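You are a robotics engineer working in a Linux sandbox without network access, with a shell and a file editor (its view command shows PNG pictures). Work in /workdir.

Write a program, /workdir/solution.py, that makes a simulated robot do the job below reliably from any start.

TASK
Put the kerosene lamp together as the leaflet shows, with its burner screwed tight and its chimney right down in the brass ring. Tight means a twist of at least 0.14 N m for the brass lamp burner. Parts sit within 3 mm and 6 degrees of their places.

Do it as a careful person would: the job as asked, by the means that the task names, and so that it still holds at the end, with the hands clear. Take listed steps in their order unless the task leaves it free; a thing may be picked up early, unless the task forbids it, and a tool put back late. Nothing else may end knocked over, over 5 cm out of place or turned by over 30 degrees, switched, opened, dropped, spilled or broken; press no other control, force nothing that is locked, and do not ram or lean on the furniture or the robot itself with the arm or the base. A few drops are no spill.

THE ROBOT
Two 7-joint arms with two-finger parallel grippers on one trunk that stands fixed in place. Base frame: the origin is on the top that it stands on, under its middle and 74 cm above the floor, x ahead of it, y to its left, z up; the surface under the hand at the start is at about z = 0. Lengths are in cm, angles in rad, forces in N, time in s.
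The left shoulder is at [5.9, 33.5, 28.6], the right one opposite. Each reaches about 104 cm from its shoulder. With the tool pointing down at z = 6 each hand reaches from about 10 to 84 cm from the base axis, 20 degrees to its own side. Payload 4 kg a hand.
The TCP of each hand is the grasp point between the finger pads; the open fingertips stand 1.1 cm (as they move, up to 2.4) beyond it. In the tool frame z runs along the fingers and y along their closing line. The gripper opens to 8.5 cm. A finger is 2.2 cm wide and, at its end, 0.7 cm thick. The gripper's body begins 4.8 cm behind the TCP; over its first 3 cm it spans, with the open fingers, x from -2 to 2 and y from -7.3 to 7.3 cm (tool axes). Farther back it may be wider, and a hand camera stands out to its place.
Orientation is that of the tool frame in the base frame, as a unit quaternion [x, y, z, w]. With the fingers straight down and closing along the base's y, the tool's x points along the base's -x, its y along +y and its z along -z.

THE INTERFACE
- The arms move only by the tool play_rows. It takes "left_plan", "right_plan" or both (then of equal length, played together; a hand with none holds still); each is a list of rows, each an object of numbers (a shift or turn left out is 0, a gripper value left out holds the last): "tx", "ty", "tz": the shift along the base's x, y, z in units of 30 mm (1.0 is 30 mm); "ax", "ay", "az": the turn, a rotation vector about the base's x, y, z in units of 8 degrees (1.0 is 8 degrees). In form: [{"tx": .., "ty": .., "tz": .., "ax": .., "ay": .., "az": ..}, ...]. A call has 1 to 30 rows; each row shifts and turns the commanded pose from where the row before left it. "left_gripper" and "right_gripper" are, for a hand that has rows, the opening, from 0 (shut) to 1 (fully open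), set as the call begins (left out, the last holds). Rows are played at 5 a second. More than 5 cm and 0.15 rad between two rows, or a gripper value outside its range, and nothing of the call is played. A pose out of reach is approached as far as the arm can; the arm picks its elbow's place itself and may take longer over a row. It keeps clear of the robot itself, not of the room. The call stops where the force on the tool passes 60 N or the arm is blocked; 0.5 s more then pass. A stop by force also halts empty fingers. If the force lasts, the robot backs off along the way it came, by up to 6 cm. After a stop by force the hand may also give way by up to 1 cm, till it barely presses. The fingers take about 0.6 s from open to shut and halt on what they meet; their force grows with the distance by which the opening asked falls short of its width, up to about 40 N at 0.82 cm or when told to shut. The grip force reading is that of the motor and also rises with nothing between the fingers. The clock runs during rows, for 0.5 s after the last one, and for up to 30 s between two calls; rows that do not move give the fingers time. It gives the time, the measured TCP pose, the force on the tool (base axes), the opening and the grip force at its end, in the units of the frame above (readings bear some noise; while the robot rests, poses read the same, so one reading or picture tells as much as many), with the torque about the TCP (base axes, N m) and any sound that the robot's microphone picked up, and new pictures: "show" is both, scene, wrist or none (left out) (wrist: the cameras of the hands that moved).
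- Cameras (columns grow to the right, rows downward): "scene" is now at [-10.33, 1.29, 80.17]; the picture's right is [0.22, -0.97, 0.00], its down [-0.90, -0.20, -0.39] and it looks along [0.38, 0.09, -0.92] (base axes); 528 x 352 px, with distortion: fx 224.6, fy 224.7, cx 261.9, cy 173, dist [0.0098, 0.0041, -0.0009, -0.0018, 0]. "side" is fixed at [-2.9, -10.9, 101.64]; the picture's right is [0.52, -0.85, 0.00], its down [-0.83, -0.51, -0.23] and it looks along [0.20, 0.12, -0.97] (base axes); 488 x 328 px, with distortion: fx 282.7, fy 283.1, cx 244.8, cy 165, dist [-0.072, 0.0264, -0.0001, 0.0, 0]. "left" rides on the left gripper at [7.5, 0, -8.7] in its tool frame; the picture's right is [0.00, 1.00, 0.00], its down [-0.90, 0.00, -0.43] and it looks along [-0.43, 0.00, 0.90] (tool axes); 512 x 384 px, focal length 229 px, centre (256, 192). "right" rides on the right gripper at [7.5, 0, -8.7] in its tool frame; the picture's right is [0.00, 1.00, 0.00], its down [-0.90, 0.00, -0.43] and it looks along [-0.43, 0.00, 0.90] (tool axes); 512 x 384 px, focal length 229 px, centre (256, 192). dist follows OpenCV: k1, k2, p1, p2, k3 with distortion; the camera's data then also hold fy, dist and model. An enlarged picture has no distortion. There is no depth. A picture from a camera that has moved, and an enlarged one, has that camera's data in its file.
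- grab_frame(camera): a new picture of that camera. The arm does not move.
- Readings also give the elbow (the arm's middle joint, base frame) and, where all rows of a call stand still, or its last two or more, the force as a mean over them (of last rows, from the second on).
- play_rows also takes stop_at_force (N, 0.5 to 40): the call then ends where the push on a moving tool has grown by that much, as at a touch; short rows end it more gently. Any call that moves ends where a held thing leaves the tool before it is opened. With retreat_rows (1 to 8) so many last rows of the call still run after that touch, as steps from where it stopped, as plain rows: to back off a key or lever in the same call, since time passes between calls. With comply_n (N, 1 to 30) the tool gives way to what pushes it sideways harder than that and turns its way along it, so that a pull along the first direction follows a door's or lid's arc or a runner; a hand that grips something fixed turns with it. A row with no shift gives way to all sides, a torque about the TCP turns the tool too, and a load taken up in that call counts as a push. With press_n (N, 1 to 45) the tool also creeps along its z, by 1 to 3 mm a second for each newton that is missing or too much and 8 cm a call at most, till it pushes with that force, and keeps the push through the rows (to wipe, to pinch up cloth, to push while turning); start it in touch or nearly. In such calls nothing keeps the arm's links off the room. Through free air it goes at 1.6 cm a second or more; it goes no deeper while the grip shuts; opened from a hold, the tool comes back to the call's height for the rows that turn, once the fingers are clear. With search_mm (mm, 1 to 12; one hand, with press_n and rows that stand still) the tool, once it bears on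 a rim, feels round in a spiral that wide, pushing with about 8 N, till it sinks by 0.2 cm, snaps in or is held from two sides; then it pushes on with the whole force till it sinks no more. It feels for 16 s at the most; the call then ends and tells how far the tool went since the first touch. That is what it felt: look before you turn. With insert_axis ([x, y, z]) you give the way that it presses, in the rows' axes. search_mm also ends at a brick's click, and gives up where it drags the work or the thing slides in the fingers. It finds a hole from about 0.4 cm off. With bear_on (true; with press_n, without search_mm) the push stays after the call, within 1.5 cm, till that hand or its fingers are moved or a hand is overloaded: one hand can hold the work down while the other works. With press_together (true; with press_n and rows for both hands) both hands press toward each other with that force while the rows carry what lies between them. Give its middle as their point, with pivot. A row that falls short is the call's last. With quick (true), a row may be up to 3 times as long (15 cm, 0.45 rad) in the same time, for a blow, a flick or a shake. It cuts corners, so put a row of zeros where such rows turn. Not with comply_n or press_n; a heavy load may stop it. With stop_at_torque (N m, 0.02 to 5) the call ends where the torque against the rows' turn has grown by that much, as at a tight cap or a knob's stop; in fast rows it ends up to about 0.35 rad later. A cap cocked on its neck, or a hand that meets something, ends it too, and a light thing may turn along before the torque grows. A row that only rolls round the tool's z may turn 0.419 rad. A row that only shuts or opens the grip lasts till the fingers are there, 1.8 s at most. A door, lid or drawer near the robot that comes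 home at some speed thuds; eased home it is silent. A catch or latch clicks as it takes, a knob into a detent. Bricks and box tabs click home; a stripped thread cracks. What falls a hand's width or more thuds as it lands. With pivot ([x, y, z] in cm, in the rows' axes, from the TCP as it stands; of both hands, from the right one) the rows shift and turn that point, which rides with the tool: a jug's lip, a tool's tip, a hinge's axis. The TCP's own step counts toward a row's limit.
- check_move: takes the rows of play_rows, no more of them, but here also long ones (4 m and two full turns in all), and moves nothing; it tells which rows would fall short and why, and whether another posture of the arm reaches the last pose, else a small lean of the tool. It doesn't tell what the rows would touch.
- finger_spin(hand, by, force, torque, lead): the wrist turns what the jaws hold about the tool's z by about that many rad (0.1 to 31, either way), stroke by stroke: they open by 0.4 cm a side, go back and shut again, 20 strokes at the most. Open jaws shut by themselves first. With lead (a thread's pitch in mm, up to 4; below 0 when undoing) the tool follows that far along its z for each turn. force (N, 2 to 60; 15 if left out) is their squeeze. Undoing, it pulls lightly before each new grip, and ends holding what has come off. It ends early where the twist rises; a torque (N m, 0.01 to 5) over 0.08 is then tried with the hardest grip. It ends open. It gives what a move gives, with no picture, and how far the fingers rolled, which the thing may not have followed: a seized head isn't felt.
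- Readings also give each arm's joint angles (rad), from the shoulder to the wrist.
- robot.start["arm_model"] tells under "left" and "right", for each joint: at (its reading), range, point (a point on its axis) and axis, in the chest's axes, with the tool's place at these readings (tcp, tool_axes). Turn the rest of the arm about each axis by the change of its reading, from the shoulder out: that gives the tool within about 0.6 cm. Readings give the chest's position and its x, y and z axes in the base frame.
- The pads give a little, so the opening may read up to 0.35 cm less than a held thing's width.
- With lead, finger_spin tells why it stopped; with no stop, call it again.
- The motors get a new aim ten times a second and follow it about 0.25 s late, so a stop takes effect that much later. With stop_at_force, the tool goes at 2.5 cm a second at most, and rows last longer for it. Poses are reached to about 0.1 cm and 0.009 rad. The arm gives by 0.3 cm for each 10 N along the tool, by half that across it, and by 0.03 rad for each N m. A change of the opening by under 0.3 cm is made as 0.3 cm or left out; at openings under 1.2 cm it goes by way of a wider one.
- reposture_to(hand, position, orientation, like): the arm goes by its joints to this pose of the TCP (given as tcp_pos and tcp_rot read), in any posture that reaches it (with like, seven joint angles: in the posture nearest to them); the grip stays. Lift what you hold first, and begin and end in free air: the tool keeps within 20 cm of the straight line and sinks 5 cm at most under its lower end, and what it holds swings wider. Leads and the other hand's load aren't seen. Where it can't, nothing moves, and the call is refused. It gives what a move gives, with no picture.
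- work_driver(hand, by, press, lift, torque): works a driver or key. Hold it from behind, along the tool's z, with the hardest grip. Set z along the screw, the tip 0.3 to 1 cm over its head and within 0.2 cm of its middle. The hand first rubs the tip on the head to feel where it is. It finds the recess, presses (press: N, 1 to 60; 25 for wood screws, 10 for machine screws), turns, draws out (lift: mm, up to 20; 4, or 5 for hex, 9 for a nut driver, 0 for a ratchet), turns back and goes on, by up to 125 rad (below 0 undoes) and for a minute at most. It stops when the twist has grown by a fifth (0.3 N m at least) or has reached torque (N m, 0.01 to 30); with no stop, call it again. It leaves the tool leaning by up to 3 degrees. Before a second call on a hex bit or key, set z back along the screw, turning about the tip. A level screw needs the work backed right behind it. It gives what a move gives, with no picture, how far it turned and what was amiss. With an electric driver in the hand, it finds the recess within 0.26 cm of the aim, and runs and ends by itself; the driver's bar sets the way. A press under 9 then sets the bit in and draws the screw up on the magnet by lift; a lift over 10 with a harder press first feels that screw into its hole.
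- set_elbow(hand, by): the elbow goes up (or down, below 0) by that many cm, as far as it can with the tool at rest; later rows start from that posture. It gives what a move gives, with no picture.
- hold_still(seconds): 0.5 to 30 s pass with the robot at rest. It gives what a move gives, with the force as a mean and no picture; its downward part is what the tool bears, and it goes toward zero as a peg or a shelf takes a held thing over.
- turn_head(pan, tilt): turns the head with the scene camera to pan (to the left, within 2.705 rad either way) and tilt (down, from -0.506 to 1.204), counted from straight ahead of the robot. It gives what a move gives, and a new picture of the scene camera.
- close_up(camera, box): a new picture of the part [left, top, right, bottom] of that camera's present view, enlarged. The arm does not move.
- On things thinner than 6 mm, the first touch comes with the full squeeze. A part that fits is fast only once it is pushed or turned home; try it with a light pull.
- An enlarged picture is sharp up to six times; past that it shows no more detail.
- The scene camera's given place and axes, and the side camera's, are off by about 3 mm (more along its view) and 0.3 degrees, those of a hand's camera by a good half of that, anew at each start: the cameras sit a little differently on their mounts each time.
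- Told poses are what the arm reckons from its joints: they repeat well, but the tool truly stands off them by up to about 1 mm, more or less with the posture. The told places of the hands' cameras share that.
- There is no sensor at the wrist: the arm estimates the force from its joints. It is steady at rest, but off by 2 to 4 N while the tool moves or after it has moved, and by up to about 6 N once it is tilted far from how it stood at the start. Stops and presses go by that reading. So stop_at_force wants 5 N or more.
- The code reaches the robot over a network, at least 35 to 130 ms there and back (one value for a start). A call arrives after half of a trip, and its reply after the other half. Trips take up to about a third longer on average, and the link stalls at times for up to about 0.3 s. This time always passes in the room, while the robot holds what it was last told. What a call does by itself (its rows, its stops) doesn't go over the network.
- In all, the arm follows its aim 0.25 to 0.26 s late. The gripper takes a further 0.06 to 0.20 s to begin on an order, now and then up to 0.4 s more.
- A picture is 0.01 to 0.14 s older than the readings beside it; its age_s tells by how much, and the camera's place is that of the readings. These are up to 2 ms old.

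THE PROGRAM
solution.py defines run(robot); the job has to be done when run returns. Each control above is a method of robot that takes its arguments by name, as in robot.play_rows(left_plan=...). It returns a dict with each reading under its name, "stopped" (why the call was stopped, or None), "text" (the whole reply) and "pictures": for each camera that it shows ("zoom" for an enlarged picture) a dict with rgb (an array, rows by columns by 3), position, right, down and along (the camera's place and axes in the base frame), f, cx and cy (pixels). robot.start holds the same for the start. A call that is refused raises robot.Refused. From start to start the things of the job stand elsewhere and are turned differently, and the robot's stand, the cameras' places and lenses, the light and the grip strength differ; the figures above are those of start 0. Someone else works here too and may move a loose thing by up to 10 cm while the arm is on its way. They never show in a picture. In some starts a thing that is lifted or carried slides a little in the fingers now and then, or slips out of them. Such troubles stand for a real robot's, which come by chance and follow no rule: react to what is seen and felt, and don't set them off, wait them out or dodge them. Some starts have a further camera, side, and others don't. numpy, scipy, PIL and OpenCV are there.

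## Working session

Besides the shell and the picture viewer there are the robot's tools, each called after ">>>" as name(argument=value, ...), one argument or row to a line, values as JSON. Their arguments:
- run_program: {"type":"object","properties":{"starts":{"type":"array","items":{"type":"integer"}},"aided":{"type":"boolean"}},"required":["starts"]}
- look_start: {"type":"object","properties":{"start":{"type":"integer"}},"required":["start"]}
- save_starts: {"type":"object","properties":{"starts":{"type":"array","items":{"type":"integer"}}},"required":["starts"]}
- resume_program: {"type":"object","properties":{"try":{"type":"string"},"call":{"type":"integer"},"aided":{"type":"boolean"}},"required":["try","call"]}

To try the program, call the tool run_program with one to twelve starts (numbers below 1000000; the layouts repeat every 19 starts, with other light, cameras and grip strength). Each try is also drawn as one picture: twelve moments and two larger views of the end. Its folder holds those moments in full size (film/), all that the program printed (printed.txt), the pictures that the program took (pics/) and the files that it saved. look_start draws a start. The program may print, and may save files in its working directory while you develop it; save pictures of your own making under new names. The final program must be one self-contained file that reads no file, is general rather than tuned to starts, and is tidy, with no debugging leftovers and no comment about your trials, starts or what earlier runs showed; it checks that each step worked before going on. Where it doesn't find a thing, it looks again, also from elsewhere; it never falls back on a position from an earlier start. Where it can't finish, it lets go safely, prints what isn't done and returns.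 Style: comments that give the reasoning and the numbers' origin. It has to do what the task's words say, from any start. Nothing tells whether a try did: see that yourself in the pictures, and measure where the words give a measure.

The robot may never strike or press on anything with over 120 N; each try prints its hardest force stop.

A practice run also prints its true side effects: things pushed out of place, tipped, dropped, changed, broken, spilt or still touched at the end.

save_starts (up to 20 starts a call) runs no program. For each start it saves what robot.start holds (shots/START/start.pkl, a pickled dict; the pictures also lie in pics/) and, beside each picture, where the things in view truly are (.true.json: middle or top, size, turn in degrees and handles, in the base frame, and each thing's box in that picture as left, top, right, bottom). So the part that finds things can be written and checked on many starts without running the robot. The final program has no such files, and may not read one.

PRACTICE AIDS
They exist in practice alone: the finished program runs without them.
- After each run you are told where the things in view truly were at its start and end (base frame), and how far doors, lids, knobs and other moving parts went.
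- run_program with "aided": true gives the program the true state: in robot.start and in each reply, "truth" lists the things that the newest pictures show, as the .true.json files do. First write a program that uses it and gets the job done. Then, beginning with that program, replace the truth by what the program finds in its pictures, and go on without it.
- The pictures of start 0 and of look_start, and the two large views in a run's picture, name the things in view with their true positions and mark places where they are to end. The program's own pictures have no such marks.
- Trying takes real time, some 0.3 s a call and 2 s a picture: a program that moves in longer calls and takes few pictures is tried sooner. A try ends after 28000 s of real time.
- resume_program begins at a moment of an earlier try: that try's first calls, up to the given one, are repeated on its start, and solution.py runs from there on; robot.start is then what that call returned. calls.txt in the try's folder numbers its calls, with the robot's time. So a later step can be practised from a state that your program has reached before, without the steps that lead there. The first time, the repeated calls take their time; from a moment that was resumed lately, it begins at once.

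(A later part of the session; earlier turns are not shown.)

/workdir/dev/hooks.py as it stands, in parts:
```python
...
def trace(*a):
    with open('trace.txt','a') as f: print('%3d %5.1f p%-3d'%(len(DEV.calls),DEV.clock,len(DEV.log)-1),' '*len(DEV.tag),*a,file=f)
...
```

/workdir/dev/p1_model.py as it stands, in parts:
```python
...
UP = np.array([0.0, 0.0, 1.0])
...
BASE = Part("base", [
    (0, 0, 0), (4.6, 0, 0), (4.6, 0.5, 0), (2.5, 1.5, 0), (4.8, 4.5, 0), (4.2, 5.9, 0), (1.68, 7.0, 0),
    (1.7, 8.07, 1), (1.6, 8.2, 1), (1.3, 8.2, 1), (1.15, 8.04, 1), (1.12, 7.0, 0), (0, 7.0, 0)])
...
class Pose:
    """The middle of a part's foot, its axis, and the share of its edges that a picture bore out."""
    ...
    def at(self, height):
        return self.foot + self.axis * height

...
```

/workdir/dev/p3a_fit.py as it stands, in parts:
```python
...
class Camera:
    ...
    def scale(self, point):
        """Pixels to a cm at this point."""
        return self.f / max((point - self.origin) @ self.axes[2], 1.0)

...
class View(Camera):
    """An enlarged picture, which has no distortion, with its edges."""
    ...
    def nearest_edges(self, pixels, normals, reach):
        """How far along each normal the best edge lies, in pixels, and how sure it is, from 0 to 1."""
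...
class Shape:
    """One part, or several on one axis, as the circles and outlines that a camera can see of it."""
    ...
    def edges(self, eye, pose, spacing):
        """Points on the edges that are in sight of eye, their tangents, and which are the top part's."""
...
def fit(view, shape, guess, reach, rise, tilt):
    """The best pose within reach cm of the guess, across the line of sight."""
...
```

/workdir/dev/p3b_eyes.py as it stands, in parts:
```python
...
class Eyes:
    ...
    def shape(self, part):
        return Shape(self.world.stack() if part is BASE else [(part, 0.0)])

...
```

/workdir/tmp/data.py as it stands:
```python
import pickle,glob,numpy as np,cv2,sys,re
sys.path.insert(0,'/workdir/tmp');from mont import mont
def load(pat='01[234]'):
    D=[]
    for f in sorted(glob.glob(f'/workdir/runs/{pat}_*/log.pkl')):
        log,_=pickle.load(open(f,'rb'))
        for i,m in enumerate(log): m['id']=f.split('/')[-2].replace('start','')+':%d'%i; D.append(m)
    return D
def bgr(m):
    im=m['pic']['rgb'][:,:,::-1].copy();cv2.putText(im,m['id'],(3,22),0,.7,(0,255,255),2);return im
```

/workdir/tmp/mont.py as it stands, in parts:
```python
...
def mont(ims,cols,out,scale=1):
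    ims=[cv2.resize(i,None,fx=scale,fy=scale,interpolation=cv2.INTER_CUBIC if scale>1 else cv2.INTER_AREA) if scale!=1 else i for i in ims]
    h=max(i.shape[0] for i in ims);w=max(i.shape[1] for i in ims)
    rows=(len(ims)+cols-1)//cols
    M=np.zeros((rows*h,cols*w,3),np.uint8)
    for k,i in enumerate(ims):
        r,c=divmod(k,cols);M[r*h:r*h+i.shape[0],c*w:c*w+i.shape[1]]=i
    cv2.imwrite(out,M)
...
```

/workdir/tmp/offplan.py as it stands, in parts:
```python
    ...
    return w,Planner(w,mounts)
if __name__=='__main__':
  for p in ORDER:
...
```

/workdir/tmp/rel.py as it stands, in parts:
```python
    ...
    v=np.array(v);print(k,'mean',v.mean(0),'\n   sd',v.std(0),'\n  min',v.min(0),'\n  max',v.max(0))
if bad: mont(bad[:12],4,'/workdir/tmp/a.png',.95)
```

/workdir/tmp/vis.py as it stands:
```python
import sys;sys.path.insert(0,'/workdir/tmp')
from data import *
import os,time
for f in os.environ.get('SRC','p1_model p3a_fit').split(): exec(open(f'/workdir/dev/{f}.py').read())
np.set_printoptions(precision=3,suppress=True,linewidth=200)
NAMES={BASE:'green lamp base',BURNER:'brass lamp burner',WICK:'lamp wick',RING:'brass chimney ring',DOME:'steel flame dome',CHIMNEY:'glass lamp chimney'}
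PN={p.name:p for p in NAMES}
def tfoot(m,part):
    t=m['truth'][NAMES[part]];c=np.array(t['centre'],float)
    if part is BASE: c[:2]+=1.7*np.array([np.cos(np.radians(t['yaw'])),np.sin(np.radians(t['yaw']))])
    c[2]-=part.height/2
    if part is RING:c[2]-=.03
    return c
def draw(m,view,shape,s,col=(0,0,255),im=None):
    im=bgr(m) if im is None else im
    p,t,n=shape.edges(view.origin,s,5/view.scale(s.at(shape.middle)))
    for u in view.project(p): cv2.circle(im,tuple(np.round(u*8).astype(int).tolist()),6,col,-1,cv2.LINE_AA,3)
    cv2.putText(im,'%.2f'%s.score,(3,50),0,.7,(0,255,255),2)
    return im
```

>>> run_program(
  starts=[19,20,21,22,23,24,25,26,27,28,29,30],
  aided=true,
)

```text
start 19: the program ran to its end; ended at 324 s after 385 calls; force stops 0; side effects: none; picture: runs/015_start19/film.png
truly, at the start (base frame, cm): green lamp base middle [21.5, 14.2, 4.1], turned -50.0 degrees; lamp wick middle [21.9, 30.0, 4.4], turned -98.0 degrees; brass chimney ring middle [18.8, -3.0, 1.0], turned -40.0 degrees; steel flame dome middle [0.7, 24.2, 1.6], turned -175.0 degrees; glass lamp chimney middle [16.2, -22.7, 7.0], turned 48.0 degrees; brass lamp burner middle [22.7, 36.0, 4.4], turned -98.0 degrees; leaflet middle [48.2, 8.0, 13.3], turned -86.0 degrees; wooden parts holder middle [22.3, 33.0, 1.5], turned -98.0 degrees
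truly, at the end (base frame, cm): green lamp base middle [21.4, 13.8, 4.1], turned -50.0 degrees; lamp wick middle [22.5, 12.5, 9.6], turned -95.0 degrees; brass chimney ring middle [26.5, -2.6, 1.0], turned -69.0 degrees; steel flame dome middle [0.7, 24.2, 1.6], turned -175.0 degrees; glass lamp chimney middle [16.2, -22.7, 7.0], turned 48.0 degrees; brass lamp burner middle [22.5, 12.5, 9.6], turned -91.0 degrees; leaflet middle [48.2, 8.0, 13.3], turned -86.0 degrees; wooden parts holder middle [22.3, 33.0, 1.5], turned -98.0 degrees
ring: the base isn't where it was
ring: the base isn't where it was
ring: the base isn't where it was
ring: the base isn't where it was
ring: the base isn't where it was
ring: the base isn't where it was
ring: the base isn't where it was
ring: the base isn't where it was
ring: the base isn't where it was
ring: the base isn't where it was
ring: the base isn't where it was
ring: the base isn't where it was
giving up on the ring
Not done: ring, dome, chimney
twists [0.22, 0.22] t 323.5 cpu 33

start 20: the program ran to its end; ended at 351 s after 460 calls; force stops 0; side effects: none; picture: runs/015_start20/film.png
truly, at the start (base frame, cm): green lamp base middle [21.0, 1.5, 4.1], turned 149.0 degrees; lamp wick middle [18.0, 21.5, 4.4], turned -96.0 degrees; brass chimney ring middle [30.5, -23.7, 1.0], turned 39.0 degrees; steel flame dome middle [25.0, -10.0, 1.6], turned 116.0 degrees; glass lamp chimney middle [23.3, -43.9, 7.0], turned 11.0 degrees; brass lamp burner middle [18.6, 27.5, 4.4], turned -96.0 degrees; leaflet middle [44.6, 6.5, 13.3], turned -94.0 degrees
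truly, at the end (base frame, cm): green lamp base middle [20.9, 1.1, 4.1], turned 137.0 degrees; lamp wick middle [19.7, 2.2, 9.6], turned -99.0 degrees; brass chimney ring middle [44.8, 45.1, 1.0], turned 41.0 degrees; steel flame dome middle [25.0, -10.0, 1.6], turned 116.0 degrees; glass lamp chimney middle [23.3, -43.9, 7.0], turned 11.0 degrees; brass lamp burner middle [19.7, 2.2, 9.6], turned -108.0 degrees; leaflet middle [44.6, 6.5, 13.3], turned -94.0 degrees
ring: the base isn't where it was
ring: the base isn't where it was
ring: the base isn't where it was
ring: the base isn't where it was
ring: the base isn't where it was
ring: the base isn't where it was
ring: the base isn't where it was
ring: the base isn't where it was
ring: the base isn't where it was
ring: the base isn't where it was
ring: the base isn't where it was
ring: the base isn't where it was
giving up on the ring
Not done: ring, dome, chimney
twists [0.11, 0.33, 0.27] t 350.5 cpu 41

start 21: the program ran to its end; ended at 308 s after 234 calls; force stops 0; side effects: none; picture: runs/015_start21/film.png
truly, at the start (base frame, cm): green lamp base middle [17.3, 14.7, 4.1], turned 147.0 degrees; lamp wick middle [29.3, 35.0, 4.4], turned -71.0 degrees; brass chimney ring middle [19.2, 0.5, 1.0], turned 30.0 degrees; steel flame dome middle [36.2, 51.3, 1.6], turned -122.0 degrees; glass lamp chimney middle [25.8, -23.3, 7.0], turned -174.0 degrees; brass lamp burner middle [27.3, 40.6, 4.4], turned -71.0 degrees; leaflet middle [45.2, 14.4, 13.3], turned -91.0 degrees; wooden parts holder middle [28.3, 37.8, 1.5], turned -71.0 degrees
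truly, at the end (base frame, cm): green lamp base middle [17.0, 14.5, 4.1], turned 133.0 degrees; lamp wick middle [15.8, 15.7, 9.6], turned -128.0 degrees; brass chimney ring middle [15.9, 15.7, 10.4], turned 60.0 degrees; steel flame dome middle [15.9, 15.7, 11.3], turned 162.0 degrees; glass lamp chimney middle [15.9, 15.7, 16.7], turned -174.0 degrees; brass lamp burner middle [15.9, 15.7, 9.6], turned 156.0 degrees; leaflet middle [45.2, 14.4, 13.3], turned -91.0 degrees; wooden parts holder middle [28.4, 37.8, 1.5], turned -71.0 degrees
ring: the base isn't where it was
ring: the base isn't where it was
ring: the base isn't where it was
The lamp is put together, and its burner is tight.
twists [0.14, 0.32, 0.33] t 307.7 cpu 16

start 22: the program ran to its end; ended at 329 s after 383 calls; force stops 0; side effects: none; picture: runs/015_start22/film.png
truly, at the start (base frame, cm): green lamp base middle [20.8, -1.9, 4.1], turned 7.0 degrees; lamp wick middle [17.3, 22.3, 4.4], turned -90.0 degrees; brass chimney ring middle [41.1, -14.2, 1.0], turned 57.0 degrees; steel flame dome middle [8.5, -2.8, 1.6], turned 65.0 degrees; glass lamp chimney middle [17.9, -18.4, 7.0], turned 70.0 degrees; brass lamp burner middle [17.2, 28.3, 4.4], turned -90.0 degrees; leaflet middle [41.3, 14.7, 13.3], turned -95.0 degrees
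truly, at the end (base frame, cm): green lamp base middle [20.8, -1.9, 4.1], turned 7.0 degrees; lamp wick middle [22.6, -1.7, 9.6], turned -89.0 degrees; brass chimney ring middle [40.0, -56.0, 1.0], turned 57.0 degrees; steel flame dome middle [8.5, -2.8, 1.6], turned 65.0 degrees; glass lamp chimney middle [17.9, -18.4, 7.0], turned 70.0 degrees; brass lamp burner middle [22.5, -1.7, 9.6], turned -88.0 degrees; leaflet middle [41.3, 14.7, 13.3], turned -95.0 degrees
ring: the base isn't where it was
ring: the base isn't where it was
ring: the base isn't where it was
ring: the base isn't where it was
ring: the base isn't where it was
ring: the base isn't where it was
ring: the base isn't where it was
ring: the base isn't where it was
ring: the base isn't where it was
ring: the base isn't where it was
ring: the base isn't where it was
ring: the base isn't where it was
giving up on the ring
Not done: ring, dome, chimney
twists [0.19, 0.23] t 329.2 cpu 35

start 23: the program ran to its end; ended at 585 s after 1298 calls; force stops 0; side effects: none; picture: runs/015_start23/film.png
truly, at the start (base frame, cm): green lamp base middle [22.1, 9.8, 4.1], turned 38.0 degrees; lamp wick middle [21.5, 28.6, 4.4], turned -119.0 degrees; brass chimney ring middle [19.7, -11.8, 1.0], turned 111.0 degrees; steel flame dome middle [38.1, 28.4, 1.6], turned 124.0 degrees; glass lamp chimney middle [28.9, -25.4, 7.0], turned -49.0 degrees; brass lamp burner middle [24.4, 33.8, 4.4], turned -119.0 degrees; leaflet middle [53.6, 16.4, 13.3], turned -88.0 degrees; wooden parts holder middle [23.0, 31.2, 1.5], turned -119.0 degrees
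truly, at the end (base frame, cm): green lamp base middle [22.0, 10.3, 4.1], turned 29.0 degrees; lamp wick middle [23.5, 11.1, 9.6], turned -117.0 degrees; brass chimney ring middle [20.9, -5.3, 1.0], turned 111.0 degrees; steel flame dome middle [38.1, 28.4, 1.6], turned 124.0 degrees; glass lamp chimney middle [28.9, -25.4, 7.0], turned -49.0 degrees; brass lamp burner middle [23.4, 11.1, 9.6], turned -127.0 degrees; leaflet middle [53.6, 16.4, 13.3], turned -88.0 degrees; wooden parts holder middle [22.9, 31.2, 1.5], turned -118.0 degrees
ring: the base isn't where it was
ring: the base is nowhere to be seen
ring: the base is nowhere to be seen
ring: the base is nowhere to be seen
ring: the base is nowhere to be seen
ring: the base is nowhere to be seen
ring: the base is nowhere to be seen
ring: the base is nowhere to be seen
ring: the base is nowhere to be seen
ring: the base is nowhere to be seen
ring: the base is nowhere to be seen
ring: the base is nowhere to be seen
giving up on the ring
Not done: ring, dome, chimney
twists [0.37, 0.24] t 584.9 cpu 104

start 24: the program ran to its end; ended at 353 s after 364 calls; force stops 1, the hardest at 69 N; side effects: none; picture: runs/015_start24/film.png
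truly, at the start (base frame, cm): green lamp base middle [22.3, -10.5, 4.1], turned -68.0 degrees; lamp wick middle [22.2, 24.3, 4.4], turned -109.0 degrees; brass chimney ring middle [25.9, -28.5, 1.0], turned 25.0 degrees; steel flame dome middle [34.9, 2.9, 1.6], turned 154.0 degrees; glass lamp chimney middle [37.4, -30.5, 7.0], turned 106.0 degrees; brass lamp burner middle [24.2, 29.9, 4.4], turned -109.0 degrees; leaflet middle [50.8, -1.7, 13.3], turned -94.0 degrees
truly, at the end (base frame, cm): green lamp base middle [25.6, -10.9, 4.1], turned -53.0 degrees; lamp wick middle [26.6, -12.3, 9.6], turned 39.0 degrees; brass chimney ring middle [19.3, -13.0, 2.8], turned -130.0 degrees; steel flame dome middle [34.9, 2.9, 1.6], turned 154.0 degrees; glass lamp chimney middle [37.4, -30.5, 7.0], turned 106.0 degrees; brass lamp burner middle [26.6, -12.2, 9.6], turned -94.0 degrees; wooden parts holder middle [23.2, 27.1, 1.5], turned -109.0 degrees
room: the left hand stopped on its way: out of reach
room: the left hand stopped on its way: out of reach
room: the left hand stopped on its way: out of reach
room: the left hand stopped on its way: out of reach
room: the left hand stopped on its way: out of reach
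wick: the lamp isn't under the wick
ring: the base isn't where it was
ring: the base isn't where it was
ring: the base isn't where it was
ring: the base isn't where it was
ring: the base isn't where it was
ring: the base isn't where it was
ring: the base isn't where it was
ring: the base isn't where it was
ring: the base isn't where it was
ring: the base isn't where it was
ring: the base isn't where it was
ring: the base isn't where it was
giving up on the ring
Not done: ring, dome, chimney
twists [0.28, 0.27] t 353.3 cpu 29

start 25: the program ran to its end; ended at 838 s after 346 calls; force stops 0; side effects: none; picture: runs/015_start25/film.png
truly, at the start (base frame, cm): green lamp base middle [13.4, 12.4, 4.1], turned -111.0 degrees; lamp wick middle [26.5, 31.9, 4.4], turned -101.0 degrees; brass chimney ring middle [26.5, -10.4, 1.0], turned -73.0 degrees; steel flame dome middle [26.3, 21.9, 1.6], turned -173.0 degrees; glass lamp chimney middle [22.3, -28.1, 7.0], turned -144.0 degrees; brass lamp burner middle [27.7, 37.7, 4.4], turned -101.0 degrees; leaflet middle [47.3, 12.1, 13.3], turned -91.0 degrees
truly, at the end (base frame, cm): green lamp base middle [13.4, 12.5, 4.1], turned -111.0 degrees; lamp wick middle [12.8, 10.9, 9.6], turned -99.0 degrees; brass chimney ring middle [12.8, 11.0, 10.4], turned -74.0 degrees; steel flame dome middle [12.8, 11.0, 11.3], turned -178.0 degrees; glass lamp chimney middle [57.6, -20.0, 3.2], turned 179.0 degrees; brass lamp burner middle [12.8, 10.9, 9.6], turned 154.0 degrees; leaflet middle [47.3, 12.1, 13.3], turned -91.0 degrees
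chimney: the left hand stopped on its way: stopped in row 6 (left hand): the held thing left the tool; the commanded pose is now the measured one
chimney: the chimney isn't where it was
chimney: the chimney isn't where it was
chimney: the chimney isn't where it was
chimney: the chimney isn't where it was
chimney: the jaws stand at 0.0 cm, not at the part's width
chimney: the chimney isn't where it was
chimney: the chimney isn't where it was
giving up on the chimney
Not done: chimney
twists [0.23, 0.25] t 838.2 cpu 1756

start 26: the program ran to its end; ended at 312 s after 345 calls; force stops 0; side effects: none; picture: runs/015_start26/film.png
truly, at the start (base frame, cm): green lamp base middle [27.9, 24.8, 4.1], turned 50.0 degrees; lamp wick middle [36.1, 40.2, 4.4], turned -97.0 degrees; brass chimney ring middle [7.2, -14.2, 1.0], turned 77.0 degrees; steel flame dome middle [18.6, 12.1, 1.6], turned 126.0 degrees; glass lamp chimney middle [28.7, -23.9, 7.0], turned 118.0 degrees; brass lamp burner middle [36.8, 46.1, 4.4], turned -97.0 degrees; leaflet middle [51.4, 10.2, 13.3], turned -102.0 degrees; wooden parts holder middle [36.5, 43.2, 1.5], turned -97.0 degrees
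truly, at the end (base frame, cm): green lamp base middle [27.6, 25.3, 4.1], turned 44.0 degrees; lamp wick middle [28.9, 26.5, 9.6], turned -90.0 degrees; brass chimney ring middle [21.0, -5.3, 1.0], turned 4.0 degrees; steel flame dome middle [18.6, 12.1, 1.6], turned 126.0 degrees; glass lamp chimney middle [28.7, -23.9, 7.0], turned 118.0 degrees; brass lamp burner middle [28.8, 26.5, 9.6], turned -96.0 degrees; leaflet middle [51.4, 10.2, 13.3], turned -102.0 degrees; wooden parts holder middle [36.5, 43.2, 1.5], turned -97.0 degrees
ring: the base isn't where it was
ring: the base isn't where it was
ring: the base isn't where it was
ring: the base isn't where it was
ring: the base isn't where it was
ring: the base isn't where it was
ring: the base isn't where it was
ring: the base isn't where it was
ring: the base isn't where it was
ring: the base isn't where it was
ring: the base isn't where it was
ring: the base isn't where it was
giving up on the ring
Not done: ring, dome, chimney
twists [0.26, 0.18] t 312.2 cpu 29

start 27: the program ran to its end; ended at 426 s after 573 calls; force stops 0; side effects: none; picture: runs/015_start27/film.png
truly, at the start (base frame, cm): green lamp base middle [15.8, -11.8, 4.1], turned 137.0 degrees; lamp wick middle [9.8, 10.1, 4.4], turned -102.0 degrees; brass chimney ring middle [34.0, -26.1, 1.0], turned 148.0 degrees; steel flame dome middle [35.9, 2.1, 1.6], turned 156.0 degrees; glass lamp chimney middle [34.0, -43.9, 7.0], turned 31.0 degrees; brass lamp burner middle [11.0, 16.0, 4.4], turned -102.0 degrees; leaflet middle [53.2, -14.6, 13.3], turned -95.0 degrees
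truly, at the end (base frame, cm): green lamp base middle [15.6, -12.4, 4.1], turned 121.0 degrees; brass chimney ring middle [40.6, -65.0, 1.0], turned 151.0 degrees; steel flame dome middle [35.9, 2.1, 1.6], turned 156.0 degrees; glass lamp chimney middle [34.0, -43.9, 7.0], turned 31.0 degrees; brass lamp burner middle [14.8, -10.9, 9.6], turned 151.0 degrees; leaflet middle [53.2, -14.6, 13.3], turned -95.0 degrees
room: the left hand stopped on its way: out of reach
room: the left hand stopped on its way: out of reach
room: the left hand stopped on its way: out of reach
room: the left hand stopped on its way: out of reach
ring: the ring doesn't sit on its seat
ring: the ring doesn't sit on its seat
ring: the base isn't where it was
ring: the base is nowhere to be seen
ring: the base is nowhere to be seen
ring: the base isn't where it was
ring: the base isn't where it was
ring: the base isn't where it was
ring: the base isn't where it was
ring: the base isn't where it was
ring: the base isn't where it was
ring: the base isn't where it was
giving up on the ring
Not done: ring, dome, chimney
twists [0.17, 0.35, 0.3] t 426.5 cpu 46

start 28: the program ran to its end; ended at 391 s after 358 calls; force stops 0; side effects: none; picture: runs/015_start28/film.png
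truly, at the start (base frame, cm): green lamp base middle [21.5, -12.0, 4.1], turned -62.0 degrees; lamp wick middle [28.8, 25.5, 4.4], turned -70.0 degrees; brass chimney ring middle [21.7, -27.3, 1.0], turned -38.0 degrees; steel flame dome middle [24.7, 5.9, 1.6], turned -154.0 degrees; glass lamp chimney middle [22.4, -44.6, 7.0], turned 148.0 degrees; brass lamp burner middle [26.8, 31.1, 4.4], turned -70.0 degrees; leaflet middle [44.5, -13.4, 13.3], turned -92.0 degrees
truly, at the end (base frame, cm): green lamp base middle [22.1, -12.1, 4.1], turned -77.0 degrees; lamp wick middle [22.5, -13.8, 9.6], turned -68.0 degrees; brass chimney ring middle [22.5, -13.8, 10.4], turned -37.0 degrees; steel flame dome middle [22.5, -13.7, 11.3], turned -154.0 degrees; glass lamp chimney middle [22.5, -13.8, 16.7], turned 149.0 degrees; brass lamp burner middle [22.5, -13.8, 9.6], turned -24.0 degrees; leaflet middle [44.5, -13.4, 13.3], turned -92.0 degrees; wooden parts holder middle [27.9, 28.3, 1.5], turned -71.0 degrees
ring: the base isn't where it was
ring: the base isn't where it was
ring: the base isn't where it was
ring: the base isn't where it was
ring: the base isn't where it was
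ring: the base isn't where it was
ring: the base isn't where it was
chimney: the base isn't where it was
chimney: the base isn't where it was
The lamp is put together, and its burner is tight.
twists [0.16, 0.21, 0.22] t 391.2 cpu 28

start 29: the program ran to its end; ended at 359 s after 209 calls; force stops 0; side effects: none; picture: runs/015_start29/film.png
truly, at the start (base frame, cm): green lamp base middle [16.7, -19.5, 4.1], turned 2.0 degrees; lamp wick middle [7.5, 12.2, 4.4], turned -93.0 degrees; brass chimney ring middle [26.9, -5.7, 1.0], turned 146.0 degrees; steel flame dome middle [11.8, -5.8, 1.6], turned -114.0 degrees; glass lamp chimney middle [32.0, -33.5, 7.0], turned -179.0 degrees; brass lamp burner middle [7.8, 18.2, 4.4], turned -93.0 degrees; leaflet middle [47.5, -0.9, 13.3], turned -80.0 degrees
truly, at the end (base frame, cm): green lamp base middle [16.7, -19.2, 4.1], turned 0.0 degrees; lamp wick middle [18.4, -19.2, 9.6], turned -94.0 degrees; brass chimney ring middle [18.4, -19.3, 10.4], turned 86.0 degrees; steel flame dome middle [18.3, -19.3, 11.3], turned -111.0 degrees; glass lamp chimney middle [18.4, -19.3, 16.7], turned 151.0 degrees; brass lamp burner middle [18.4, -19.3, 9.6], turned 69.0 degrees
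chimney: the chimney doesn't sit on its seat
The lamp is put together, and its burner is tight.
twists [0.04, 0.02, 0.04, 0.25, 0.24] t 359.0 cpu 11

start 30: the program ran to its end; ended at 301 s after 203 calls; force stops 0; side effects: none; picture: runs/015_start30/film.png
truly, at the start (base frame, cm): green lamp base middle [24.8, 12.1, 4.1], turned -180.0 degrees; lamp wick middle [27.1, 49.0, 4.4], turned -94.0 degrees; brass chimney ring middle [10.5, 7.8, 1.0], turned -119.0 degrees; steel flame dome middle [36.0, 64.7, 1.6], turned -57.0 degrees; glass lamp chimney middle [21.7, -8.6, 7.0], turned 26.0 degrees; brass lamp burner middle [27.5, 55.0, 4.4], turned -94.0 degrees; wooden parts holder middle [27.3, 52.0, 1.5], turned -94.0 degrees; leaflet middle [49.3, 30.8, 13.3], turned -89.0 degrees
truly, at the end (base frame, cm): green lamp base middle [24.7, 11.9, 4.1], turned 175.0 degrees; lamp wick middle [23.0, 12.1, 9.6], turned -91.0 degrees; brass chimney ring middle [23.0, 12.1, 10.4], turned -119.0 degrees; steel flame dome middle [23.1, 12.0, 11.3], turned -67.0 degrees; glass lamp chimney middle [23.1, 12.1, 16.7], turned 26.0 degrees; brass lamp burner middle [23.0, 12.1, 9.6], turned -96.0 degrees; leaflet middle [49.3, 30.8, 13.3], turned -89.0 degrees
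chimney: the base isn't where it was
chimney: the base isn't where it was
The lamp is put together, and its burner is tight.
twists [0.22, 0.24] t 301.1 cpu 15
```

```bash
cd /workdir && cut -c1-230 runs/015_start21/trace.txt | head -120
```

```text
  4   3.7 p0    room -> (array([35.8 , 14.6 , -0.02]), [45.2, 14.4, 13.3], -91.0)
  4   3.7 p0    park ('right',)
  6  12.6 p0    park ('left',)
  9  20.9 p1    room -> (array([35.8 , 14.6 , -0.02]), [45.2, 14.4, 13.3], -91.0)
 15  20.9 p7     tiles -> ('scene', 6)
 16  20.9 p8     examine -> scene base 0.64 foot [16.36 15.8  -0.07] tilt 0.0 ERR [ 0.49  0.18 -0.07] ttilt 0 guess 0.81
 17  20.9 p9     examine -> scene ring 0.80 foot [19.56  0.47  0.22] tilt 0.1 ERR [ 0.36 -0.03  0.17] ttilt 0 guess 0.89
 18  20.9 p10    examine -> scene chimney 0.81 foot [ 26.07 -23.45   0.35] tilt 0.0 ERR [ 0.27 -0.15  0.35] ttilt 0 guess 0.74
 19  20.9 p11    examine -> scene dome 0.72 foot [36.78 51.36  0.31] tilt 0.1 ERR [0.58 0.06 0.31] ttilt 0 guess 0.65
 20  20.9 p12    examine -> scene burner 0.66 foot [27.95 40.87  2.38] tilt 0.0 ERR [0.65 0.27 0.03] ttilt 0 guess 0.57
 21  20.9 p13    examine -> scene wick 0.46 foot [29.99 35.17  0.63] tilt 0.4 ERR [0.7  0.2  0.03] ttilt 0 guess 0.45
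 21  20.9 p13    picking -> ('burner', 'left', 'yaw -1.83 lean 0.18', True)
 23  27.7 p14     examine -> left burner 0.60 foot [27.49 40.81  2.74] tilt 0.1 ERR [0.19 0.21 0.39] ttilt 0 guess 0.66
 25  29.2 p15     examine -> left burner 0.70 foot [27.47 40.81  2.67] tilt 0.1 ERR [0.17 0.22 0.32] ttilt 0 guess 0.60
 28  35.4 p15   pick -> ('gap', 3.75)
 30  40.9 p16    held -> burner 0.76 foot [14.58 17.35 15.8 ] tilt 0.4 ERR [ 0.09 -0.24  0.35] ttilt 0 off [-0.09 -0.08  0.39] gap 3.75
 31  40.9 p17     examine -> left base 0.90 foot [15.87 15.4   0.41] tilt 0.0 ERR [-0.01 -0.23  0.41] ttilt 0 guess 0.64
 33  45.0 p17    stopped: stopped in row 7 (left hand): the force on the tool changed by as much as was asked; the c
 33  45.0 p17    release ('tcp', array([16.13, 15.45, 11.37]), 'foot', array([15.99, 15.46,  8.5 ]), 'F', [0.7, 0.2, 3.9])
 36  47.5 p18     on_lamp -> base 0.79 foot [15.83 15.5   0.42] tilt 0.6 ERR [ 0.01 -0.22  0.42] ttilt 0
 36  47.5 p18    seated -> (True, array([ 0.04, -0.  , -0.  ]), [('burner', [15.9, 15.7, 10.2], 0, 170.0)])
 36  47.5 p18   screw 
 39  57.5 p19     examine -> right base 0.81 foot [15.8  15.56  0.1 ] tilt 0.0 ERR [-0.06 -0.14  0.1 ] ttilt 0 guess 0.90
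 42  61.0 p20    sight_burner -> (array([15.78, 15.57,  8.23]), array([-0.12, -0.13,  0.08]), [('base', [17.3, 14.8, 4.1], 0, 148.0), ('burner', [15.9, 15.7, 10.2], 0, 170.0)])
 44  64.5 p21    sight_burner -> (array([15.84, 15.63,  8.21]), array([-0.06, -0.07,  0.06]), [('base', [17.3, 14.8, 4.1], 0, 148.0), ('burner', [15.9, 15.7, 10.2], 0, 170.0)])
 45  64.5 p22    sight_burner -> (array([15.83, 15.61,  8.2 ]), array([-0.07, -0.09,  0.05]), [('base', [17.3, 14.8, 4.1], 0, 148.0), ('burner', [15.9, 15.7, 10.2], 0, 170.0)])
 49  74.6 p22    stroke -> asked 3.10 turned 3.10 twist 0.04 press 15.0 z 10.75
 51  78.0 p23    sight_burner -> (array([15.81, 15.58,  8.11]), array([-0.09, -0.02,  0.06]), [('base', [17.3, 14.7, 4.1], 0, 148.0), ('burner', [15.9, 15.6, 10.1], 0, 5.0)])
 55  87.5 p23    stroke -> asked 3.10 turned 3.10 twist 0.04 press 15.0 z 10.85
 57  90.8 p24    sight_burner -> (array([15.81, 15.58,  8.02]), array([ 0.01, -0.02,  0.07]), [('base', [17.3, 14.7, 4.1], 0, 148.0), ('burner', [15.8, 15.6, 10.0], 0, -175.0)])
 61 100.6 p24    stroke -> asked 3.10 turned 3.10 twist 0.02 press 15.0 z 10.85
 63 103.9 p25    sight_burner -> (array([15.77, 15.53,  7.9 ]), array([-0.03, -0.07,  0.05]), [('base', [17.3, 14.7, 4.1], 0, 148.0), ('burner', [15.8, 15.6, 9.9], 0, 5.0)])
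 67 114.0 p25    stroke -> asked 3.10 turned 3.10 twist 0.03 press 15.0 z 10.76
 69 117.4 p26    sight_burner -> (array([15.76, 15.47,  7.79]), array([-0.04, -0.03,  0.04]), [('base', [17.3, 14.6, 4.1], 0, 147.0), ('burner', [15.8, 15.5, 9.8], 0, -175.0)])
 73 127.3 p26    stroke -> asked 3.10 turned 3.10 twist 0.04 press 15.0 z 10.62
 75 130.3 p27    sight_burner -> (array([15.76, 15.44,  7.71]), array([-0.04, -0.06,  0.06]), [('base', [17.2, 14.6, 4.1], 0, 147.0), ('burner', [15.8, 15.5, 9.7], 0, 5.0)])
 79 139.5 p27    stroke -> asked 2.70 turned 2.70 twist 0.03 press 15.0 z 10.53
 81 140.4 p28    sight_burner -> (array([15.73, 15.37,  7.65]), array([-0.07, -0.13,  0.1 ]), [('base', [17.2, 14.5, 4.1], 0, 147.0), ('burner', [15.8, 15.5, 9.6], 0, -146.0)])
 85 147.3 p28    stroke -> asked 0.45 turned 0.44 twist 0.14 press 15.0 z 10.66
 87 148.3 p29    sight_burner -> (array([15.74, 15.38,  7.61]), array([-0.06, -0.12,  0.06]), [('base', [17.2, 14.5, 4.1], 0, 147.0), ('burner', [15.8, 15.5, 9.6], 0, -174.0)])
 91 154.7 p29    stroke -> asked 0.45 turned 0.44 twist 0.32 press 15.0 z 10.57
 93 155.4 p30    sight_burner -> (array([15.74, 15.54,  7.61]), array([-0.06, -0.06,  0.06]), [('base', [17.1, 14.5, 4.1], 0, 139.0), ('burner', [15.8, 15.6, 9.6], 0, 161.0)])
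 97 161.1 p30    stroke -> asked 0.25 turned 0.24 twist 0.33 press 15.0 z 10.41
 98 161.1 p31    sight_burner -> (array([15.81, 15.65,  7.61]), array([-0.09, -0.05,  0.06]), [('base', [17.0, 14.5, 4.1], 0, 133.0), ('burner', [15.9, 15.7, 9.6], 0, 156.0)])
 99 162.6 p31    picking -> ('wick', 'left', 'yaw -2.88 lean 0.09', True)
101 165.4 p32     examine -> left wick 0.66 foot [29.54 34.88  1.01] tilt 0.2 ERR [ 0.13 -0.12  0.41] ttilt 0 guess 0.46
103 166.8 p33     examine -> left wick 0.61 foot [29.58 34.89  0.91] tilt 0.8 ERR [ 0.13 -0.12  0.31] ttilt 0 guess 0.66
106 171.9 p33   pick -> ('gap', 1.36)
109 181.3 p34    held -> wick 0.68 foot [15.16 16.24 15.85] tilt 1.0 ERR [ 0.03 -0.22  0.35] ttilt 1 off [-0.04  0.02  0.39] gap 1.36
110 181.3 p35     examine -> left base 0.77 foot [15.86 15.52  0.48] tilt 0.0 ERR [ 0.02 -0.23  0.48] ttilt 0 guess 0.81
113 189.7 p36     on_lamp -> base 0.53 foot [15.99 15.45  0.54] tilt 0.3 ERR [ 0.12 -0.28  0.54] ttilt 0
113 189.7 p36    lamp_under -> True
113 189.7 p36    release ('tcp', array([16.02, 15.55, 14.25]), 'foot', array([15.82, 15.54,  6.88]), 'F', [-1.0, 0.5, 2.8])
116 192.1 p37     on_lamp -> base 0.63 foot [15.92 15.62  0.4 ] tilt 0.6 ERR [ 0.05 -0.16  0.4 ] ttilt 0
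116 192.1 p37    seated -> (True, array([-0.04, -0.04,  0.  ]), [('wick', [15.8, 15.7, 9.6], 0, -128.0)])
116 192.1 p37    picking -> ('ring', 'right', 'yaw 2.09 lean 0.00', True)
119 200.4 p38     examine -> right ring 0.84 foot [19.07  0.43 -0.04] tilt 0.0 ERR [-0.13 -0.07 -0.09] ttilt 0 guess 0.80
121 202.4 p39     examine -> right ring 0.85 foot [19.08  0.45  0.04] tilt 0.0 ERR [-0.12 -0.05 -0.01] ttilt 0 guess 0.84
124 208.2 p39   pick -> ('gap', 5.74)
126 212.3 p40    held -> ring 0.83 foot [12.07 17.51 15.96] tilt 0.3 ERR [-0.12 -0.09  0.01] ttilt 0 off [-0.14 -0.06  0.04] gap 5.74
127 212.3 p41     examine -> right base 0.39 foot [15.78 15.64  0.24] tilt 0.0 ERR [-0.06 -0.1   0.24] ttilt 0 guess 0.77
127 212.3 p41     TROUBLE in confirm the base isn't where it was
127 212.3 p41   withdraw 
129 213.9 p42    examine -> right base 0.36 foot [15.77 15.63  0.24] tilt 0.0 ERR [-0.07 -0.12  0.24] ttilt 0 guess 0.77
135 213.9 p48    tiles -> ('right', 6)
136 213.9 p49    examine -> right base 0.38 foot [15.77 15.63  0.16] tilt 0.0 ERR [-0.07 -0.12  0.16] ttilt 0 guess 0.65
137 213.9 p50    examine -> scene base 0.45 foot [16.14 15.74  0.57] tilt 0.0 ERR [ 0.3  -0.    0.57] ttilt 0 guess 0.77
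143 213.9 p56    tiles -> ('scene', 6)
144 213.9 p57    examine -> scene base 0.46 foot [16.28 15.83  0.14] tilt 0.0 ERR [0.44 0.09 0.14] ttilt 0 guess 0.53
145 213.9 p58    examine -> scene base 0.13 foot [16.96 22.08 -0.01] tilt 0.0 ERR [ 1.12  6.34 -0.01] ttilt 0 guess 0.38
146 213.9 p59    examine -> scene base 0.19 foot [15.74 12.58 -0.04] tilt 0.0 ERR [-0.1  -3.16 -0.04] ttilt 0 guess 0.36
148 218.2 p60    held -> ring 0.83 foot [12.41 17.93 15.61] tilt 0.4 ERR [-0.09 -0.08  0.06] ttilt 0 off [0.02 0.01 0.06] gap 5.74
149 218.2 p61     examine -> right base 0.42 foot [15.77 15.64  0.2 ] tilt 0.0 ERR [-0.07 -0.11  0.2 ] ttilt 0 guess 0.46
149 218.2 p61     TROUBLE in confirm the base isn't where it was
149 218.2 p61   withdraw 
151 219.9 p62    examine -> right base 0.38 foot [15.76 15.65  0.15] tilt 0.0 ERR [-0.08 -0.1   0.15] ttilt 0 guess 0.46
157 219.9 p68    tiles -> ('right', 6)
158 219.9 p69    examine -> right base 0.37 foot [15.78 15.66  0.16] tilt 0.0 ERR [-0.07 -0.08  0.16] ttilt 0 guess 0.67
159 219.9 p70    examine -> scene base 0.47 foot [16.23 15.8   0.27] tilt 0.0 ERR [0.39 0.06 0.27] ttilt 0 guess 0.46
165 219.9 p76    tiles -> ('scene', 6)
166 219.9 p77    examine -> scene base 0.43 foot [16.3  15.84  0.14] tilt 0.0 ERR [0.46 0.09 0.14] ttilt 0 guess 0.52
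167 219.9 p78    examine -> scene base 0.13 foot [17.41 22.59 -0.02] tilt 0.0 ERR [ 1.57  6.84 -0.02] ttilt 0 guess 0.36
168 219.9 p79    examine -> scene base 0.18 foot [15.74 12.57 -0.04] tilt 0.0 ERR [-0.11 -3.18 -0.04] ttilt 0 guess 0.36
170 224.1 p80    held -> ring 0.83 foot [12.46 17.88 15.61] tilt 0.2 ERR [-0.14 -0.12  0.06] ttilt 0 off [-0.02 -0.   -0.03] gap 5.74
171 224.1 p81     examine -> right base 0.40 foot [15.76 15.63  0.23] tilt 0.0 ERR [-0.08 -0.12  0.23] ttilt 0 guess 0.47
171 224.1 p81     TROUBLE in confirm the base isn't where it was
171 224.1 p81   withdraw 
173 225.8 p82    examine -> right base 0.40 foot [15.78 15.64  0.19] tilt 0.0 ERR [-0.06 -0.1   0.19] ttilt 0 guess 0.47
179 225.8 p88    tiles -> ('right', 6)
180 225.8 p89    examine -> right base 0.39 foot [15.77 15.65  0.16] tilt 0.0 ERR [-0.07 -0.1   0.16] ttilt 0 guess 0.68
181 225.8 p90    examine -> scene base 0.47 foot [16.19 15.78  0.39] tilt 0.0 ERR [0.35 0.04 0.39] ttilt 0 guess 0.47
187 225.8 p96    tiles -> ('scene', 6)
188 225.8 p97    examine -> scene base 0.47 foot [16.28 15.83  0.14] tilt 0.0 ERR [0.44 0.09 0.14] ttilt 0 guess 0.52
189 225.8 p98    examine -> scene base 0.12 foot [17.43 22.64 -0.01] tilt 0.0 ERR [ 1.59  6.89 -0.01] ttilt 0 guess 0.37
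190 225.8 p99    examine -> scene base 0.18 foot [15.73 12.6   0.  ] tilt 0.0 ERR [-0.11 -3.14  0.  ] ttilt 0 guess 0.36
192 229.9 p100   held -> ring 0.84 foot [12.36 17.81 15.79] tilt 0.1 ERR [-0.15 -0.09  0.04] ttilt 0 off [ 0.02 -0.02 -0.01] gap 5.74
193 229.9 p101    examine -> right base 0.48 foot [15.78 15.62  0.28] tilt 0.0 ERR [-0.06 -0.12  0.28] ttilt 0 guess 0.47
195 238.1 p101   stopped: stopped in row 28 (right hand): the force on the tool changed by as much as was asked; the
195 238.1 p101   release ('tcp', array([15.83, 15.71, 11.65]), 'foot', array([15.76, 15.6 ,  9.46]), 'F', [0.5, 1.1, -0.6])
198 240.4 p102    on_lamp -> base 0.67 foot [15.79 15.64  0.03] tilt 0.1 ERR [-0.05 -0.11  0.03] ttilt 0
198 240.4 p102   seated -> (True, array([ 0.06, -0.04,  0.05]), [('ring', [15.9, 15.7, 10.4], 0, 60.0)])
198 240.4 p102   picking -> ('dome', 'left', 'yaw -2.62 lean 0.09', True)
200 243.8 p103    examine -> left dome 0.69 foot [36.38 51.24  0.39] tilt 0.1 ERR [ 0.18 -0.06  0.39] ttilt 0 guess 0.72
202 245.5 p104    examine -> left dome 0.65 foot [36.41 51.26  0.47] tilt 0.1 ERR [ 0.21 -0.03  0.47] ttilt 0 guess 0.69
205 250.9 p104  pick -> ('gap', 3.19)
209 264.7 p105   held -> dome 0.89 foot [13.1  18.09 16.2 ] tilt 0.7 ERR [ 0.02 -0.2   0.4 ] ttilt 0 off [-0.05 -0.1   0.42] gap 3.19
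210 264.7 p106    examine -> left base 0.68 foot [15.89 15.52  0.35] tilt 0.0 ERR [ 0.05 -0.22  0.35] ttilt 0 guess 0.48
213 270.6 p107    on_lamp -> base 0.66 foot [15.88 15.55  0.33] tilt 0.1 ERR [ 0.05 -0.2   0.33] ttilt 0
213 270.6 p107   lamp_under -> True
213 270.6 p107   release ('tcp', array([16.02, 15.57, 13.93]), 'foot', array([15.9 , 15.56, 11.36]), 'F', [1.3, 0.5, 3.0])
216 273.2 p108    on_lamp -> base 0.80 foot [15.82 15.51  0.34] tilt 0.4 ERR [ 0.01 -0.23  0.34] ttilt 0
216 273.2 p108   seated -> (True, array([ 0.06, -0.04,  0.  ]), [('dome', [15.9, 15.7, 11.3], 0, 162.0)])
216 273.2 p108   picking -> ('chimney', 'left', 'yaw 1.83 lean 0.00', True)
219 279.1 p109    examine -> left chimney 0.84 foot [ 25.63 -23.4    0.42] tilt 0.3 ERR [-0.15 -0.12  0.42] ttilt 0 guess 0.81
221 280.2 p110    examine -> left chimney 0.84 foot [ 25.62 -23.4    0.43] tilt 0.3 ERR [-0.15 -0.12  0.43] ttilt 0 guess 0.84
224 286.1 p110  pick -> ('gap', 3.84)
227 293.8 p111   held -> chimney 0.72 foot [14.17 21.54 16.24] tilt 0.1 ERR [-0.13 -0.17  0.44] ttilt 0 off [-0.12 -0.04  0.46] gap 3.84
228 293.8 p112    examine -> left base 0.78 foot [15.74 15.58  0.32] tilt 0.0 ERR [-0.1  -0.16  0.32] ttilt 0 guess 0.68
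230 301.4 p112   stopped: stopped in row 25 (left hand): the force on the tool changed by as much as was asked; the 
230 301.4 p112   release ('tcp', array([15.92, 15.63, 23.53]), 'foot', array([15.75, 15.5 , 10.15]), 'F', [0.7, 1.0, 2.4])
```

```bash
cd /workdir && cat > tmp/ov.py <<'EOF'
"""ov.py run:pic ... : overlays the lamp stack/part fit on logged pictures"""
import sys,os;sys.path.insert(0,'/workdir/tmp');os.environ['SRC']='p1_model p3a_fit'
from vis import *
C={}
def get(s):
    r,i=s.split(':')
    if r not in C: C[r]=pickle.load(open(glob.glob(f'/workdir/runs/{r.replace("_","_start")}/log.pkl')[0],'rb'))[0]
    m=C[r][int(i)];m['id']=s;return m
def stack(m): return [(BASE,0.)]+[(PN[k],z) for k,z in m['fitted'].items()]
def drawsure(m,view,shape,s,im=None):
    im=bgr(m) if im is None else im
    sc=view.scale(s.at(shape.middle));p,t,top=shape.edges(view.origin,s,5/sc)
    px,n=view.trace(p,t);reach=max(.04*sc,2);miss,sure=view.nearest_edges(px,n,reach);b=sure/(1+(miss/(.6*reach))**4)
    for u,x in zip(px,b): cv2.circle(im,tuple(np.round(u*8).astype(int).tolist()),8,(0,int(255*x),int(255*(1-x))),-1,cv2.LINE_AA,3)
    cv2.putText(im,'%.2f all %.2f top %.2f'%(s.score,b.mean(),b[top].mean()),(3,50),0,.7,(0,255,255),2)
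    return im
if __name__=='__main__':
    ims=[]
    for a in sys.argv[1:]:
        m=get(a);v=View(m['pic']);sh=Shape(stack(m));f=tfoot(m,BASE)
        s=fit(v,sh,Pose(f,UP),1.4,.3,.005);ims+=[bgr(m),drawsure(m,v,sh,s)]
    mont(ims,4,'/workdir/tmp/a.png',.9)
EOF
for s in 19 20 22 23 24 26 27 28 30; do echo $s $(grep -m1 -B1 "TROUBLE in confirm the base" runs/015_start$s/trace.txt | head -1 | cut -c1-140); done
```

```text
19 123 216.8 p40 examine -> left base 0.32 foot [22.4 12.58 -0.21] tilt 0.0 ERR [-0.09 0.08 -0.21] ttilt 0 guess 0.68
20 135 231.6 p41 examine -> left base 0.37 foot [20.06 2.2 0.52] tilt 0.0 ERR [ 0.4 -0.06 0.52] ttilt 0 guess 0.70
22 132 220.3 p47 examine -> right base 0.31 foot [22.4 -1.85 0.39] tilt 0.0 ERR [-0.09 -0.16 0.39] ttilt 0 guess 0.81
23 124 214.6 p40 examine -> left base 0.37 foot [23.43 11.14 0.31] tilt 0.0 ERR [-0.06 0.02 0.31] ttilt 0 guess 0.74
24 141 252.7 p43 examine -> left base 0.40 foot [ 23.06 -12.45 0.27] tilt 0.0 ERR [ 0.06 -0.23 0.27] ttilt 0 guess 0.73
26 125 218.6 p40 examine -> left base 0.31 foot [28.68 26.45 0.35] tilt 0.0 ERR [-0.14 -0.03 0.35] ttilt 0 guess 0.76
27 169 289.0 p52 examine -> right base 0.30 foot [ 14.57 -11.01 -0.1 ] tilt 0.0 ERR [-0.16 -0.06 -0.1 ] ttilt 0 guess 0.59
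28 140 252.8 p43 examine -> left base 0.41 foot [ 22.53 -13.67 0.02] tilt 0.0 ERR [0.05 0.08 0.02] ttilt 0 guess 0.67
30 158 270.7 p52 examine -> right base 0.44 foot [23.04 12.13 0.55] tilt 0.0 ERR [0.03 0.09 0.55] ttilt 0 guess 0.65
```

```bash
cd /workdir && python3 tmp/ov.py 015_19:40 015_20:41 015_22:47 015_23:40 015_26:40 015_30:52
```

```text
(no output)
```

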